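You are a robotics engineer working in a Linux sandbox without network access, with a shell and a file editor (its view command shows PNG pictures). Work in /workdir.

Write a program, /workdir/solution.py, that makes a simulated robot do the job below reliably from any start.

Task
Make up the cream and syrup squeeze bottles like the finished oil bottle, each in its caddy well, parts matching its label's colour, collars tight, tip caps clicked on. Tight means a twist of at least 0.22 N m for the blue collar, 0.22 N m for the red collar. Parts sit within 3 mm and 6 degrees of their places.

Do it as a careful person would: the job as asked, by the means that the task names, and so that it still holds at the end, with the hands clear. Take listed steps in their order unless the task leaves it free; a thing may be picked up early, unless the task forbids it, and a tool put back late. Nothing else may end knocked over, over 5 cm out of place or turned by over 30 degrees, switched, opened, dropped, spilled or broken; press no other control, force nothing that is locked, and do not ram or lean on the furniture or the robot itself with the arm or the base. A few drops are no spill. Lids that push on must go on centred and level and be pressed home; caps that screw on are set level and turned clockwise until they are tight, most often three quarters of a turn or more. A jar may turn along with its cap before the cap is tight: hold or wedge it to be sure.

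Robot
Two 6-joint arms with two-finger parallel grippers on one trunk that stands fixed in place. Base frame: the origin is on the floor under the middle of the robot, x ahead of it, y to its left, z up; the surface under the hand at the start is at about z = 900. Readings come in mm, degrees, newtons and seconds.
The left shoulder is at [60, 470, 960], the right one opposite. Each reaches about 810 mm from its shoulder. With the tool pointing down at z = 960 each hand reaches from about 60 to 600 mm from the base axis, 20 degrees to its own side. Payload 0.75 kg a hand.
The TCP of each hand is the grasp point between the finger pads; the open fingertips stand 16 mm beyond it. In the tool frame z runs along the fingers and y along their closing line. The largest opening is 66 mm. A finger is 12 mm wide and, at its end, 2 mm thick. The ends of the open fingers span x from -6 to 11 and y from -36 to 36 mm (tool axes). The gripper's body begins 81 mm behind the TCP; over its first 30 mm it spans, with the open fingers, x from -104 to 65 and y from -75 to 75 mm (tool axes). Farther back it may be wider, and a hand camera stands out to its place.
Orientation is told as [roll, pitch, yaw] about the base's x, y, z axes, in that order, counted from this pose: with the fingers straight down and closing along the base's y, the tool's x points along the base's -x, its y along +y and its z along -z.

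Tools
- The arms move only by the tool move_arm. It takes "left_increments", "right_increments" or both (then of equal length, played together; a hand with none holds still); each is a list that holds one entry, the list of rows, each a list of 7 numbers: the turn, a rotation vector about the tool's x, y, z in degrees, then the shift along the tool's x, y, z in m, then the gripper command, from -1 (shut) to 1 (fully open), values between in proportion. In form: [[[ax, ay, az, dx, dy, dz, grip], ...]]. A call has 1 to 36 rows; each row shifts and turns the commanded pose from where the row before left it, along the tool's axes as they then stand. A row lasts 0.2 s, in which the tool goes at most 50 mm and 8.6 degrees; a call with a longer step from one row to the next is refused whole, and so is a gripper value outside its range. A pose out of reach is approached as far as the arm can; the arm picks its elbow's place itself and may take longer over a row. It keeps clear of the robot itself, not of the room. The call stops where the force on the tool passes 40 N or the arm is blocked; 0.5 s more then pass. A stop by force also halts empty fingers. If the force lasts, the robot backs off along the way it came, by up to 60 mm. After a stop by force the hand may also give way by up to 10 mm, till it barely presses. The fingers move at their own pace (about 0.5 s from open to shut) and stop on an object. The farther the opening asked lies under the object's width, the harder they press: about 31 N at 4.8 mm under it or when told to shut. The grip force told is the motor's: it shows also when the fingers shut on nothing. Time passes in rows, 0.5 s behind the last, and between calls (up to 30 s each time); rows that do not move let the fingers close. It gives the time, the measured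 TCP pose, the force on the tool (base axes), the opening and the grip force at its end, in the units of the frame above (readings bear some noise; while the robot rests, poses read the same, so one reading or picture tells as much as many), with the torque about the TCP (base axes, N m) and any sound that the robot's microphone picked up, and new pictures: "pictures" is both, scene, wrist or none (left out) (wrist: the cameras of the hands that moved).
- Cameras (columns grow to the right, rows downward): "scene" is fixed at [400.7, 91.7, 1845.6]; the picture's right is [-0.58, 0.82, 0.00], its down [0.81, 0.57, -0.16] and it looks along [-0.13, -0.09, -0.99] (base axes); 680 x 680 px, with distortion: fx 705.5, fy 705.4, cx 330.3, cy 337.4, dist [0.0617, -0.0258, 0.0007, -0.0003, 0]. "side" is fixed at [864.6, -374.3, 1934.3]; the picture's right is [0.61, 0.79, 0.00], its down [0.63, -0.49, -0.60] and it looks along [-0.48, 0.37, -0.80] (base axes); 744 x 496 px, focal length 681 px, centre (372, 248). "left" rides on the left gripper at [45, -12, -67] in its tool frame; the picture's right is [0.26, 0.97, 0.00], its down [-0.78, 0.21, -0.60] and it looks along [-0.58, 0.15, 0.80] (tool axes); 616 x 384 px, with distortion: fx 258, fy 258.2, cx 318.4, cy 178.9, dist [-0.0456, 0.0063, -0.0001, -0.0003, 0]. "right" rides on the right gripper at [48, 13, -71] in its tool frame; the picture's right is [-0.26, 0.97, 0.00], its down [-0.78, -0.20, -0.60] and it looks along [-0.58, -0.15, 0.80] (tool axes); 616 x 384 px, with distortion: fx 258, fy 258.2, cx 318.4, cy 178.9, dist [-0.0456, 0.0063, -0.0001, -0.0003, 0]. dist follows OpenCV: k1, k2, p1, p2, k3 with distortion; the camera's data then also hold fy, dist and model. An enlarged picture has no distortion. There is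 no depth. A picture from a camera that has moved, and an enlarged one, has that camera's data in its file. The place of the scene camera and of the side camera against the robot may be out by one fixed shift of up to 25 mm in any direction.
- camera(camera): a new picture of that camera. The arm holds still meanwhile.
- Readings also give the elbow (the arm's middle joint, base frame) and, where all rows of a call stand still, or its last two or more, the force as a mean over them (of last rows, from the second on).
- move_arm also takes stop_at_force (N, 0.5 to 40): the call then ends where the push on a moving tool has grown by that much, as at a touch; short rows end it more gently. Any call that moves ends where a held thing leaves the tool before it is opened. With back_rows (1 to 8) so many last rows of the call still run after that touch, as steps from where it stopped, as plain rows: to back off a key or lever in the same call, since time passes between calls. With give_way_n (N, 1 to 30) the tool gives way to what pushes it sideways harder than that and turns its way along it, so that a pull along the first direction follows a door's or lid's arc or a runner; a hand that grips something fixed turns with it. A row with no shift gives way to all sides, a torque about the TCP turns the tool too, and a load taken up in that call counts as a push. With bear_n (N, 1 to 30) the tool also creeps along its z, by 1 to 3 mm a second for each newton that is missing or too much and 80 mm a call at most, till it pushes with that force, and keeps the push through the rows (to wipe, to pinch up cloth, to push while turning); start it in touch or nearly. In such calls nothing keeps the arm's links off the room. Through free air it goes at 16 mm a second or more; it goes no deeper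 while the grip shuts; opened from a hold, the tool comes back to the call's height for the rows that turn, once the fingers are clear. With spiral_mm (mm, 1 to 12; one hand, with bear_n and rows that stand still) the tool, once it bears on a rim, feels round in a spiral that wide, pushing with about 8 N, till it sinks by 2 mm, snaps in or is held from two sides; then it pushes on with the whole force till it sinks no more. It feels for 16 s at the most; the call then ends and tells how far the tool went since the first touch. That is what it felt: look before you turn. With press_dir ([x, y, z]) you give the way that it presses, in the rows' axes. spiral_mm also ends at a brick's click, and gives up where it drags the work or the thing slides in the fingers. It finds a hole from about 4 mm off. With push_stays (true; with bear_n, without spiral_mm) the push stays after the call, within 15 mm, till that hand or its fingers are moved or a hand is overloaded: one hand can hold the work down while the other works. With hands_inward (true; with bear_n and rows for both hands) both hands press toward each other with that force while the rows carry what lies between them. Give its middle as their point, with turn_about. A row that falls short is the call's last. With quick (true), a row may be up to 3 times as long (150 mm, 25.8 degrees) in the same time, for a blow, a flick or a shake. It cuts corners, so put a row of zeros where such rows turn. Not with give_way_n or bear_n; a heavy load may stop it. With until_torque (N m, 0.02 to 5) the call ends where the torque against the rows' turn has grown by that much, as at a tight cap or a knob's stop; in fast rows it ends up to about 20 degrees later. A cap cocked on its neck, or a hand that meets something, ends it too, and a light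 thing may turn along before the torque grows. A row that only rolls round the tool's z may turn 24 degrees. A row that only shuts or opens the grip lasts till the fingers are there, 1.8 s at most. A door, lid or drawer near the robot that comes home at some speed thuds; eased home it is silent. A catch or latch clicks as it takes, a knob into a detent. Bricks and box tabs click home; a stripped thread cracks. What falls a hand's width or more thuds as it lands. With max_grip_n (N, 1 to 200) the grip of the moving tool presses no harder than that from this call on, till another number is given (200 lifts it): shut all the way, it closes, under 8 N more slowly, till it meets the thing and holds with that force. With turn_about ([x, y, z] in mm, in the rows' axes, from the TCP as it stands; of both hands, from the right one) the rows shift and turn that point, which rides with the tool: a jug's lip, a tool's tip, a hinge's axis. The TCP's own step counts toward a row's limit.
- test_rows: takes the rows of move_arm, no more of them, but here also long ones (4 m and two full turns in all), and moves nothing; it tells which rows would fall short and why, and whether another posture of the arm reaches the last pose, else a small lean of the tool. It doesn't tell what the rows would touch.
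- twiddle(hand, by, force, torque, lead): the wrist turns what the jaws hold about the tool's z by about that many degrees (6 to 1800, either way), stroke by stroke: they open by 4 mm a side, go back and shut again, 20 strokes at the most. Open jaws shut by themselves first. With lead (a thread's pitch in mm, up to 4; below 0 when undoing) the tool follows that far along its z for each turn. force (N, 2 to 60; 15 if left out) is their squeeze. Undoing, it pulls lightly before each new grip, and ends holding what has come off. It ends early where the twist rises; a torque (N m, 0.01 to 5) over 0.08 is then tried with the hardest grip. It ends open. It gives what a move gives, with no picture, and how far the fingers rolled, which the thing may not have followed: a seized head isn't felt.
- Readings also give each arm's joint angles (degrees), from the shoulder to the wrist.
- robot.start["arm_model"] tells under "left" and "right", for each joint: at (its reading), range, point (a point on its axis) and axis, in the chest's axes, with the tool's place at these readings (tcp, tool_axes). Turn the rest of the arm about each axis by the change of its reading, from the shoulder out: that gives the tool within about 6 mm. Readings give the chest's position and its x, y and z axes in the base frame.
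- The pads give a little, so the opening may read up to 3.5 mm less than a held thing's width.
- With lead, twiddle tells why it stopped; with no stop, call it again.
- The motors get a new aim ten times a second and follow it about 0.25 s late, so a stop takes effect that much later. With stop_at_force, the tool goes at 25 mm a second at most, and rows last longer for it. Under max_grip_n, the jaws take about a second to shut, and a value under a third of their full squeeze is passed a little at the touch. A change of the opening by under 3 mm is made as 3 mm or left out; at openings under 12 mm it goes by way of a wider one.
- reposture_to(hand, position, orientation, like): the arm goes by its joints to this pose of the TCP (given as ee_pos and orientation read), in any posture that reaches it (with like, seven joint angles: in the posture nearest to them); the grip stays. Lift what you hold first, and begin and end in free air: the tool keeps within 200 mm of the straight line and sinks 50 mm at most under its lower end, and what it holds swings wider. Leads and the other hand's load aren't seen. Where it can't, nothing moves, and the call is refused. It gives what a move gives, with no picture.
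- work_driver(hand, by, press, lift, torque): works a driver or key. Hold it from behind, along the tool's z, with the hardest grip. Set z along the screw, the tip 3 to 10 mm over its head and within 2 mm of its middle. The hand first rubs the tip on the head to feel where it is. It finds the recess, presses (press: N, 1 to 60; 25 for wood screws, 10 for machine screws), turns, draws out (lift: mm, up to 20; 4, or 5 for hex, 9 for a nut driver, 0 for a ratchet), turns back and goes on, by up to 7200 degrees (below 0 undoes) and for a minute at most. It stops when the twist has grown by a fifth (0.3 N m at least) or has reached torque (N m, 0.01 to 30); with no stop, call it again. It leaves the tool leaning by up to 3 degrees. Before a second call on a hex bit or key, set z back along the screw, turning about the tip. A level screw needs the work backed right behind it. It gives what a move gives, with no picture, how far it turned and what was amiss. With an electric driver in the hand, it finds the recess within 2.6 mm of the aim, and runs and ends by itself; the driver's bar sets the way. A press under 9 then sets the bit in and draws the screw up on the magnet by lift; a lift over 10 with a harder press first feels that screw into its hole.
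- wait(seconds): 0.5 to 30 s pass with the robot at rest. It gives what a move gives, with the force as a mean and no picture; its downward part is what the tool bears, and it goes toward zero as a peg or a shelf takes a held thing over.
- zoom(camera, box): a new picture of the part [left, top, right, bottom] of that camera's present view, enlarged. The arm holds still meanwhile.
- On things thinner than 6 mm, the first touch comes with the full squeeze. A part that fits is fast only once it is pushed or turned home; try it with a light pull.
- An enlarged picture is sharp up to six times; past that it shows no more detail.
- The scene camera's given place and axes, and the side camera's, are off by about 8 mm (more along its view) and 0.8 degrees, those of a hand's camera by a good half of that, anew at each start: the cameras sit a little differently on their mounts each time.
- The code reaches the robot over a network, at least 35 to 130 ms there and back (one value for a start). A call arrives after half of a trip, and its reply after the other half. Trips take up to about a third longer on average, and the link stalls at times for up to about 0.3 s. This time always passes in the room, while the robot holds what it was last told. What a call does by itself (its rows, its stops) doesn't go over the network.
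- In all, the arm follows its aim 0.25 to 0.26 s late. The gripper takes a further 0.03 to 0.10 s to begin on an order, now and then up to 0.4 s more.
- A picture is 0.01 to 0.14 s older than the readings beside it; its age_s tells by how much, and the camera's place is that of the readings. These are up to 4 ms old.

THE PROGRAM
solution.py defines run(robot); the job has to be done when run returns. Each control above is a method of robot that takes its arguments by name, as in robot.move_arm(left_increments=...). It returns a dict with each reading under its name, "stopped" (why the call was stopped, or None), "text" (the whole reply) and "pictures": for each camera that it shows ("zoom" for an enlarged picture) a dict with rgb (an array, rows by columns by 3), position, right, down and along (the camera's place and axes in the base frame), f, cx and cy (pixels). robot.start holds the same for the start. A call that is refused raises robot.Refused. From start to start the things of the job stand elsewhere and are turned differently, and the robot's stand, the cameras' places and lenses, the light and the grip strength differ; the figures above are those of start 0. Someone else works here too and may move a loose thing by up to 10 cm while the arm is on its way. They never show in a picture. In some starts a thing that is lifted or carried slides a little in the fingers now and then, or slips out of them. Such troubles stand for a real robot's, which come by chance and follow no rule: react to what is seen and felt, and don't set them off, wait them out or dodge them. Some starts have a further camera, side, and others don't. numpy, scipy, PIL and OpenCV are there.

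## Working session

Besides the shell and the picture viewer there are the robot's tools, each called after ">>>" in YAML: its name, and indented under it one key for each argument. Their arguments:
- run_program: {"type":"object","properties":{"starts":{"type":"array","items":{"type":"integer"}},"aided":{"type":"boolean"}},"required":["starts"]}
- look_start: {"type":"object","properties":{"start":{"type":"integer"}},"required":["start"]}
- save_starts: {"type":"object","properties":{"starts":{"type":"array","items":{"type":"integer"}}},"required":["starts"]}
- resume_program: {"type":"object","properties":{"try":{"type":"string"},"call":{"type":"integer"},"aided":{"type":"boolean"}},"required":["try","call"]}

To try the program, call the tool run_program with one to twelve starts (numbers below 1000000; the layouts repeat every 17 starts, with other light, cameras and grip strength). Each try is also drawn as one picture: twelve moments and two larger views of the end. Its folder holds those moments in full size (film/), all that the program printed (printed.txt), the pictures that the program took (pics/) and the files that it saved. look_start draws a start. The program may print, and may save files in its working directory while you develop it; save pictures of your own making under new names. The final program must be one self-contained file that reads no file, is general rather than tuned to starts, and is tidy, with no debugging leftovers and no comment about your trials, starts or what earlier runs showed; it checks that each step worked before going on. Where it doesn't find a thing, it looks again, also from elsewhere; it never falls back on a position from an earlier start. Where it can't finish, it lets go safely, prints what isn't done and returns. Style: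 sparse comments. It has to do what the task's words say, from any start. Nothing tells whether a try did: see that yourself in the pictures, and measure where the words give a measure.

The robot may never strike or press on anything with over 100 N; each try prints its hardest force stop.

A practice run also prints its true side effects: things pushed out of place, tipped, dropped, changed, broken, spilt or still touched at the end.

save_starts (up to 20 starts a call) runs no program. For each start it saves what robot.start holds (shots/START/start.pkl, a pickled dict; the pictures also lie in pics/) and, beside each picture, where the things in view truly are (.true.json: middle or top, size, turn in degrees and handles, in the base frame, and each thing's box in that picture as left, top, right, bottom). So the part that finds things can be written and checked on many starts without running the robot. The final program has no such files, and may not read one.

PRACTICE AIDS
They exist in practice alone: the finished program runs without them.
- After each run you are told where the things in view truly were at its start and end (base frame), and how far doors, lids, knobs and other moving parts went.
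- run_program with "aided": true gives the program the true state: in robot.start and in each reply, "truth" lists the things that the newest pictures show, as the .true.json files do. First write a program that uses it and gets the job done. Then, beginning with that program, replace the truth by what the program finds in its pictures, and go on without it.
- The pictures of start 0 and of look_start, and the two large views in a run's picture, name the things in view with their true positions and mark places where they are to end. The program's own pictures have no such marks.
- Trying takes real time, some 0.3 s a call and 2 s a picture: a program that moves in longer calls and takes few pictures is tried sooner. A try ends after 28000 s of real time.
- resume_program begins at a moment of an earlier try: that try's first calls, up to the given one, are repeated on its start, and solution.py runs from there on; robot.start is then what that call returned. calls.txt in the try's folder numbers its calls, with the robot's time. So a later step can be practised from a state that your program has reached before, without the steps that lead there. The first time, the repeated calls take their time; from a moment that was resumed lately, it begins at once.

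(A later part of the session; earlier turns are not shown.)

```bash
cd /workdir && awk '/^\[(1[4-9][0-9]) /' runs/015_start0/log.txt | cut -c1-170 | sed 's/miss/m/' | head -75; echo ...; awk '/^\[(3[4-7][0-9]) /' runs/015_start0/log.txt | cut -c1-170 | head -50
```

```text
[141 230s]     l 3 [ 389.3   91.1 1154.2  -49.    28. ] m [ 0.29 -1.85  1.49] turn 0.4 F [-8.   9.2 -7.9] Tz -0.01 w52.0 -+-++- 
[142 230s]   pic53 left ccad:0.86/0.7 rcol:1.00/0.6 rnoz:0.96/0.7 bbot:0.86/0.8 rbot:0.90/0.7 bcap:1.00/0.7 S4 
[143 232s]     l 3 [ 412.3   64.5 1088.   -49.    28. ] m [-0.44  1.97 -3.12] turn 0.3 F [ 1.8 -0.3  5. ] Tz -0.04 w52.0 +++--+ 
[144 232s]   pic54 left ccad:1.00/0.2 rcol:0.99/0.3 rnoz:0.97/0.3 rbot:0.89/0.3 bcap:1.00/0.3 S2 
[144 232s]     red collar in red bottle local [ -0.19  -0.46 118.68] lean 0.9 | at [ 428.56   45.76 1026.72] lean 0.4 | true [429.0, 41.0] z1027.0 yaw -64 tilt 0
[145 234s]     l 3 [ 420.    55.6 1065.8  -49.    28. ] m [ 0.07  1.11 -0.43] turn 0.1 F [ 0.5 -0.1  3.9] Tz -0.03 w52.0 -++--+ 
[146 236s]     l 2 [ 423.7   51.4 1055.3  -49.    28. ] m [ 0.76 -0.96 -0.45] turn 0.1 F [ 1.5 -0.8  4.8] Tz 0.01 w52.0 -+++-- 
[147 236s]     l 1 [ 426.1   48.6 1048.2  -49.    28. ] m [ 0.46 -0.56  1.12] turn 0.2 F [-6.   5.7 -0.7] Tz 0.00 w52.0 -+-+-+ 
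[148 240s]     l 11 [ 424.9   45.8 1048.2    1.    28. ] m [-0.42  0.41  2.87] turn 0.6 F [-8.3 13.8 -5.8] Tz -0.10 w52.0 ++--++ 
[149 240s]   pic55 left ccad:1.00/0.7 goil:0.86/0.6 rcol:0.67/0.8 rnoz:0.69/0.7 bbot:0.96/0.7 rbot:0.97/1.0 S10 
[149 240s]     red collar in red bottle local [  0.18  -0.24 118.79] lean 0.6 | at [ 428.24   46.05 1026.85] lean 0.5 | true [429.0, 41.0] z1027.0 yaw -64 tilt 0
[150 242s]     l 1 [ 424.5   46.  1048.3    1.    28. ] m [-0.45  0.4   1.61] turn 0.3 F [-8.6 13.2 -5.7] Tz -0.11 w52.0 ++--++ 
[151 243s]     l 1 [ 424.5   46.  1048.3    1.    28. ] m [0.05 0.2  0.06] turn 0.9 F [-9.4 12.7 -5.8] Tz -0.02 w52.0 -+-++- 
[152 244s]     l 1 [ 424.5   46.3 1048.3   -4.    28. ] m [-0.03  0.72  1.78] turn 0.3 F [  8.9 -14.2   4.3] Tz 0.09 w52.0 --++-- 
[153 245s]     l 1 [ 424.6   46.6 1048.3   -9.    28. ] m [0.07 1.03 2.04] turn 0.3 F [ 10.  -14.9   4.4] Tz 0.09 w52.0 --++-- 
[154 246s]     l 1 [ 424.6   46.9 1048.3  -14.    28. ] m [0.48 1.51 1.05] turn 0.2 F [  9.1 -13.2   4.6] Tz 0.12 w52.0 --++-- 
[155 246s]     l 1 [ 424.7   47.2 1048.3  -19.    28. ] m [0.12 1.3  0.5 ] turn 0.4 F [  8.7 -14.    3.8] Tz 0.06 w52.0 --++-- 
[156 248s]     l 1 [ 424.8   47.5 1048.3  -24.    28. ] m [ 0.35  0.8  -0.03] turn 0.4 F [  8.8 -14.2   4.3] Tz 0.06 w52.0 --++-- 
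[157 248s]     l 1 [ 425.    47.8 1048.3  -29.    28. ] m [0.25 0.41 0.09] turn 0.2 F [ 3.5 -4.9 -1.4] Tz -0.01 w52.0 --++-- 
[158 249s]     l 1 [ 425.1   48.1 1048.3  -34.    28. ] m [0.29 0.23 0.5 ] turn 0.5 F [  9.8 -12.3   3.7] Tz 0.03 w52.0 --++-- 
[159 250s]     l 1 [ 425.3   48.3 1048.3  -39.    28. ] m [-0.11  0.03 -0.03] turn 0.5 F [  9.5 -12.4   4.5] Tz 0.06 w52.0 --++-- 
[160 251s]     l 1 [ 425.5   48.5 1048.3  -44.    28. ] m [-0.3  -0.1  -0.56] turn 0.2 F [ 6.5 -8.1  0.8] Tz 0.03 w52.0 ---+-- 
[161 252s]     l 1 [ 425.8   48.8 1048.3  -49.    28. ] m [0.06 0.32 0.18] turn 0.5 F [  9.9 -12.    3.8] Tz -0.01 w52.0 --++-- 
[162 253s]     l 1 [ 426.    49.  1048.3  -54.    28. ] m [ 0.74 -0.37  0.63] turn 0.5 F [ 10.2 -11.7   3.7] Tz 0.02 w52.0 --+++- 
[163 254s]     l 1 [ 426.3   49.1 1048.3  -59.    28. ] m [ 1.82 -1.82  0.68] turn 0.1 F [-9.3  8.5 -4.7] Tz 0.08 w52.0 -+-++- 
[164 255s]     l 1 [ 426.6   49.3 1048.3  -64.    28. ] m [ 1.27 -1.58 -0.14] turn 0.5 F [-10.4   7.8  -4.2] Tz 0.08 w52.0 -+-++- 
[165 256s]     l 1 [ 426.8   49.4 1048.3  -69.    28. ] m [ 0.51 -1.13  0.31] turn 0.5 F [-5.5  4.6 -2.7] Tz 0.02 w52.0 -+-++- 
[166 257s]     l 1 [ 427.1   49.5 1048.3  -74.    28. ] m [ 0.48 -1.21  0.07] turn 0.5 F [-10.6   8.6  -5. ] Tz 0.05 w52.0 -+-++- 
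[167 258s]     l 1 [ 427.5   49.6 1048.3  -79.    28. ] m [ 0.5  -1.8   0.83] turn 0.5 F [-10.2   8.   -4.7] Tz 0.10 w52.0 -+-++- 
[168 259s]     l 1 [ 427.8   49.6 1048.3  -84.    28. ] m [ 0.71 -1.34  0.26] turn 0.5 F [-11.6   9.1  -5.5] Tz 0.13 w52.0 -+-++- 
[169 260s]     l 1 [ 428.1   49.6 1048.3  -89.    28. ] m [ 0.53 -1.11  0.31] turn 0.6 F [-10.1   8.7  -4.9] Tz 0.12 w52.0 -+-++- 
[170 261s]     l 1 [ 428.4   49.6 1048.3  -94.    28. ] m [-0.2  -0.48  0.58] turn 0.7 F [-11.4   8.8  -5.8] Tz 0.12 w52.0 -+-++- 
[171 262s]     l 1 [ 428.7   49.6 1048.3  -99.    28. ] m [0.02 0.05 1.23] turn 0.5 F [-12.4   9.4  -5.3] Tz 0.12 w52.0 -+-++- 
[172 262s]   pic56 left ccad:1.00/0.5 rcol:1.00/0.5 rnoz:0.99/0.5 rbot:0.90/0.4 S3 
[172 262s]     red collar in red bottle local [  0.13  -0.17 118.84] lean 0.4 | at [ 428.14   46.09 1026.89] lean 0.3 | true [429.0, 41.0] z1027.0 yaw -64 tilt 0
[173 268s]     l 11 [ 424.5   46.  1048.4    1.    28. ] m [ 1.53  0.2  -0.16] turn 0.2 F [-8.2 13.3 -5.4] Tz -0.08 w52.0 ++--++ 
[174 268s]   pic57 left ccad:1.00/0.4 goil:1.00/0.4 rcol:0.69/0.5 rnoz:0.74/0.6 bbot:0.95/0.4 rbot:0.99/0.5 S3 
[174 268s]     red collar in red bottle local [  0.2   -0.14 118.96] lean 0.5 | at [ 428.38   46.14 1027.  ] lean 0.5 | true [429.0, 41.0] z1027.0 yaw -64 tilt 0
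[175 270s]     l 1 [ 424.7   46.  1048.5    1.    28. ] m [ 0.92  0.63 -0.29] turn 0.3 F [-8.4 13.2 -5.2] Tz -0.08 w52.0 -+--+- 
[176 271s]     l 1 [ 424.7   46.  1048.5    1.    28. ] m [-0.61 -0.28  0.25] turn 0.2 F [-9.7 13.6 -6. ] Tz -0.02 w52.0 -+-++- 
[178 274s]     l 1 [ 424.7   46.3 1047.4   -4.    28. ] m [-0.56  0.19 -1.14] turn 0.3 F [ 10.5 -14.9   5.4] Tz 0.13 w37.8 --++-- 
[179 274s]     l 1 [ 424.7   46.6 1047.4   -9.    28. ] m [-0.82 -0.03 -1.07] turn 0.4 F [ 10.5 -15.5   3.5] Tz 0.15 w37.8 --++-- 
[180 275s]     l 1 [ 424.8   47.  1047.3  -14.    28. ] m [-0.66  0.07 -1.09] turn 0.6 F [  8.2 -14.1   4.3] Tz 0.13 w37.8 --++-- 
[181 276s]     l 1 [ 424.9   47.3 1047.3  -19.    28. ] m [-0.79  0.25 -0.83] turn 0.4 F [  9.2 -13.7   3.1] Tz 0.12 w37.8 --++-- 
[182 277s]     l 1 [ 425.    47.5 1047.3  -24.    28. ] m [-0.77  0.31 -0.78] turn 0.3 F [  9.9 -13.2   4.4] Tz 0.11 w37.8 --++-- 
[183 278s]     l 1 [ 425.1   47.8 1047.2  -29.    28. ] m [-0.58  0.06 -1.08] turn 0.5 F [ 10.3 -14.1   3.7] Tz 0.10 w37.8 --++-- 
[184 279s]     l 1 [ 425.3   48.1 1047.2  -34.    28. ] m [-0.15 -0.1  -0.77] turn 0.5 F [ 10.7 -14.6   3.4] Tz 0.06 w37.8 --++-- 
[185 280s]     l 1 [ 425.5   48.4 1047.1  -39.    28. ] m [-0.58  0.58 -0.94] turn 0.4 F [  9.1 -12.2   2.2] Tz 0.09 w37.8 --++-- 
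[186 281s]     l 1 [ 425.7   48.6 1047.1  -44.    28. ] m [-0.36  0.06 -1.  ] turn 0.3 F [  8.4 -10.4   0.5] Tz 0.08 w37.8 --++-- 
[187 282s]     l 1 [ 425.9   48.8 1047.1  -49.    28. ] m [-0.2   0.32 -0.73] turn 0.3 F [ 6.6 -9.1  0.1] Tz 0.08 w37.8 --++-- 
[188 283s]     l 1 [ 426.2   49.  1047.   -54.    28. ] m [-0.29  0.54 -0.98] turn 0.5 F [  9.  -10.1   1. ] Tz 0.07 w37.8 --++-- 
[189 284s]     l 1 [ 426.4   49.2 1047.   -59.    28. ] m [-0.06 -0.08 -1.03] turn 0.8 F [  9.2 -11.3   1.6] Tz 0.10 w37.8 --+++- 
[190 285s]     l 1 [ 426.7   49.3 1046.9  -64.    28. ] m [ 0.31 -0.4  -1.12] turn 0.3 F [-10.3   7.7  -0.9] Tz 0.08 w37.8 -+-++- 
[191 286s]     l 1 [ 427.    49.4 1046.9  -69.    28. ] m [ 0.17 -0.03 -1.07] turn 0.5 F [-9.4  7.3  0.9] Tz 0.13 w37.8 -+-++- 
[192 287s]     l 1 [ 427.3   49.5 1046.8  -74.    28. ] m [ 0.32 -0.04 -0.66] turn 0.3 F [-9.6  6.3 -0.3] Tz 0.15 w37.8 -+-++- 
[193 288s]     l 1 [ 427.6   49.6 1046.8  -79.    28. ] m [-0.19 -0.03 -1.03] turn 0.2 F [-5.5  3.7  0.1] Tz 0.08 w37.8 -+-++- 
[194 289s]     l 1 [ 427.9   49.7 1046.8  -84.    28. ] m [-0.34  0.06 -0.99] turn 0.4 F [-10.7   8.3  -0.6] Tz 0.19 w37.8 -+-++- 
[195 290s]     l 1 [ 428.2   49.7 1046.7  -89.    28. ] m [ 0.14 -0.16 -0.84] turn 0.4 F [-10.1   8.3  -0.9] Tz 0.15 w37.8 -+-++- 
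[196 291s]     l 1 [ 428.5   49.7 1046.7  -94.    28. ] m [-0.12  0.2  -0.83] turn 0.5 F [-9.1  6.4  0.5] Tz 0.15 w37.8 -+-++- 
[197 292s]     l 1 [ 428.9   49.6 1046.6  -99.    28. ] m [ 0.04  0.1  -0.95] turn 0.3 F [-8.2  5.8 -0.2] Tz 0.21 w37.8 -+-++- 
[198 293s]     l 1 [ 428.9   49.6 1047.6  -99.    28. ] m [-0.06  0.    0.05] turn 0.3 F [-13.4   7.9  -2.3] Tz 0.19 w37.8 -+-++- 
...
[340 460s]     l 1 [ 425.1   47.7 1042.1  -29.    28. ] miss [-0.58  0.49 -1.37] turn 0.2 F [  9.1 -13.7   3.1] Tz 0.08 w37.8 --++-- 
[341 461s]     l 1 [ 425.3   47.9 1042.1  -34.    28. ] miss [-0.37  0.7  -1.63] turn 0.2 F [  8.9 -11.3   2.6] Tz 0.09 w37.8 --++-- 
[342 462s]     l 1 [ 425.5   48.2 1042.   -39.    28. ] miss [-0.75  0.75 -1.57] turn 0.1 F [  8.8 -11.    3. ] Tz 0.04 w37.8 --++-- 
[343 463s]     l 1 [ 425.7   48.4 1042.   -44.    28. ] miss [-0.73  0.58 -1.64] turn 0.2 F [  8.9 -11.2   2.7] Tz 0.06 w37.8 --++-- 
[344 464s]     l 1 [ 425.9   48.6 1041.9  -49.    28. ] miss [-0.77  0.77 -1.52] turn 0.2 F [  9.4 -11.    2.7] Tz 0.01 w37.8 --++-- 
[345 465s]     l 1 [ 426.2   48.8 1041.9  -54.    28. ] miss [-0.32  0.69 -1.55] turn 0.3 F [ 10.4 -11.1   3.3] Tz 0.02 w37.8 --++-- 
[346 466s]     l 1 [ 426.4   49.  1041.9  -59.    28. ] miss [-0.11  0.21 -1.66] turn 0.7 F [ 1.5 -1.8 -1.7] Tz 0.10 w37.8 --++-- 
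[347 467s]     l 1 [ 426.7   49.2 1041.8  -64.    28. ] miss [-0.14  0.36 -1.47] turn 0.4 F [-9.   6.8  0. ] Tz 0.10 w37.8 -+-++- 
[348 468s]     l 1 [ 427.    49.3 1041.8  -69.    28. ] miss [-0.47  0.59 -1.43] turn 0.3 F [-11.2   9.2  -1.8] Tz 0.13 w37.8 -+-++- 
[349 469s]     l 1 [ 427.3   49.4 1041.7  -74.    28. ] miss [-0.23  0.15 -1.37] turn 0.5 F [-10.9   7.2  -1. ] Tz 0.14 w37.8 -+-++- 
[350 470s]     l 1 [ 427.6   49.5 1041.7  -79.    28. ] miss [-0.09  0.26 -1.3 ] turn 0.3 F [-10.2   7.6  -1.9] Tz 0.14 w37.8 -+-++- 
[351 470s]     l 1 [ 427.9   49.5 1041.7  -84.    28. ] miss [ 0.09  0.08 -1.33] turn 0.3 F [-11.4   7.7  -1.9] Tz 0.13 w37.8 -+-++- 
[352 472s]     l 1 [ 428.2   49.5 1041.6  -89.    28. ] miss [-0.03  0.07 -1.26] turn 0.1 F [-11.9   8.2  -2.8] Tz 0.15 w37.8 -+-++- 
[353 472s]     l 1 [ 428.6   49.5 1041.6  -94.    28. ] miss [ 0.35 -0.2  -1.34] turn 0.3 F [-11.9   8.6  -1.7] Tz 0.14 w37.8 -+-++- 
[354 473s]     l 1 [ 428.9   49.5 1041.5  -99.    28. ] miss [ 0.13  0.02 -1.53] turn 0.3 F [-12.6   7.2  -2.3] Tz 0.17 w37.8 -+-++- 
[355 474s]     l 1 [ 428.9   49.5 1042.5  -99.    28. ] miss [-0.03 -0.06 -0.49] turn 0.1 F [-11.9   9.3  -2.1] Tz 0.16 w37.8 -+-++- 
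[357 481s]     l 11 [ 424.7   45.9 1042.5    1.    28. ] miss [-0.54  0.19 -0.74] turn 0.2 F [-8.1 13.6 -5.8] Tz -0.11 w51.8 ++--++ 
[358 481s]   pic64 left ccad:1.00/0.3 goil:1.00/0.3 rcol:0.74/0.4 rnoz:0.75/0.4 bbot:0.98/0.3 rbot:0.95/0.4 S1 
[358 481s]     red collar in red bottle local [  0.24  -0.21 113.02] lean 1.0 | at [ 428.57   46.1  1021.04] lean 0.8 | true [429.0, 41.0] z1021.0 yaw -42 tilt 0
[359 483s]     l 1 [ 424.9   45.9 1042.5    1.    28. ] miss [ 0.04  0.32 -0.54] turn 0.2 F [-3.1  4.8 -0.8] Tz -0.09 w51.8 +++-++ 
[361 485s]     l 1 [ 424.9   46.2 1041.5   -4.    28. ] miss [-0.26  0.25 -1.55] turn 0.5 F [  9.5 -15.2   5.5] Tz 0.13 w38.0 --++-- 
[362 486s]     l 1 [ 424.9   46.5 1041.4   -9.    28. ] miss [-0.61  0.06 -1.61] turn 0.4 F [  8.7 -13.7   4.5] Tz 0.14 w38.0 --++-- 
[363 487s]     l 1 [ 425.    46.9 1041.4  -14.    28. ] miss [-0.45  0.47 -1.66] turn 0.3 F [  8.  -12.1   3.1] Tz 0.11 w38.0 --++-- 
[364 488s]     l 1 [ 425.1   47.2 1041.4  -19.    28. ] miss [-0.53  0.42 -1.89] turn 0.4 F [  7.9 -11.8   2.8] Tz 0.06 w38.0 --++-- 
[365 488s]     l 1 [ 425.2   47.5 1041.3  -24.    28. ] miss [-0.12  0.07 -1.72] turn 0.7 F [  7.9 -10.1   1.9] Tz 0.13 w38.0 --++-- 
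[366 489s]     l 1 [ 425.3   47.7 1041.3  -29.    28. ] miss [-0.12  0.12 -1.85] turn 0.9 F [  8.3 -12.3   3.7] Tz 0.20 w38.0 --++-- 
[367 490s]     l 1 [ 425.5   48.  1041.2  -34.    28. ] miss [-0.66  0.22 -1.66] turn 1.4 F [  7.6 -11.9   3.6] Tz 0.36 w38.0 --++-- 
[368 491s]     l 1 [ 425.7   48.3 1041.2  -39.    28. ] miss [-0.85  0.42 -1.74] turn 1.5 F [ 10.4 -13.2   3.1] Tz 0.38 w38.0 --++-- 
[369 492s]     l 1 [ 425.9   48.5 1041.1  -44.    28. ] miss [-0.82  0.58 -1.82] turn 1.7 F [ 11.8 -13.8   3.7] Tz 0.44 w38.0 --++-- 
[370 493s]     l 1 [ 425.7   48.3 1042.1  -39.    28. ] miss [ 0.35  0.52 -1.03] turn 0.6 F [ 7.  -7.9  0.1] Tz -0.04 w37.8 +-+-++ 
[372 498s]     l 11 [ 426.1   48.7 1042.1  -49.    28. ] miss [-0.66 -0.52 -2.02] turn 0.6 F [ 8.5 -9.4  1. ] Tz -0.02 w51.8 --++-- 
[373 498s]   pic65 left ccad:1.00/0.3 rcol:0.98/0.8 rnoz:0.96/1.0 rbot:0.96/0.7 bcap:1.00/0.3 S13 
[373 498s]     red collar in red bottle local [ -0.09  -0.18 112.85] lean 0.4 | at [ 428.07   46.72 1020.88] lean 0.3 | true [429.0, 42.0] z1021.0 yaw -74 tilt 0
[374 499s]     l 1 [ 425.6   49.4 1042.4  -49.    28. ] miss [-0.37 -0.22 -1.2 ] turn 0.2 F [ 4.5 -6.5 -0.3] Tz 0.05 w51.8 --++-- 
[376 501s]     l 2 [ 422.6   53.  1053.2  -49.    28. ] miss [ 0.6  -0.23  2.42] turn 0.4 F [ 1.2 -2.  -4.5] Tz 0.04 w51.8 ---++- 
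[377 503s]     l 4 [ 411.8   65.4 1087.1  -49.    28. ] miss [0.3  0.13 0.48] turn 0.3 F [ 3.4 -3.  -2.7] Tz -0.03 w51.8 +---++ 
[377 503s] == fit red cap (checkpoint 377) real 518s cpu 61s pics 41
[377 503s] == transfer red cap {'cost': 0.7, 'side': 'left', 'grip': 12.5, 'tilt': 28.0, 'take': -47.3, 'put': -49.0, 'spot': None} (checkpoint 377) real 519s cpu 61s pic
[379 508s]     l 9 [ 276.8  235.1 1028.4  -47.3   28. ] miss [-0.69 -0.44 -4.16] turn 0.8 F [ 5.7 -6.8  2.8] Tz -0.01 w36.8 --++-- 
```

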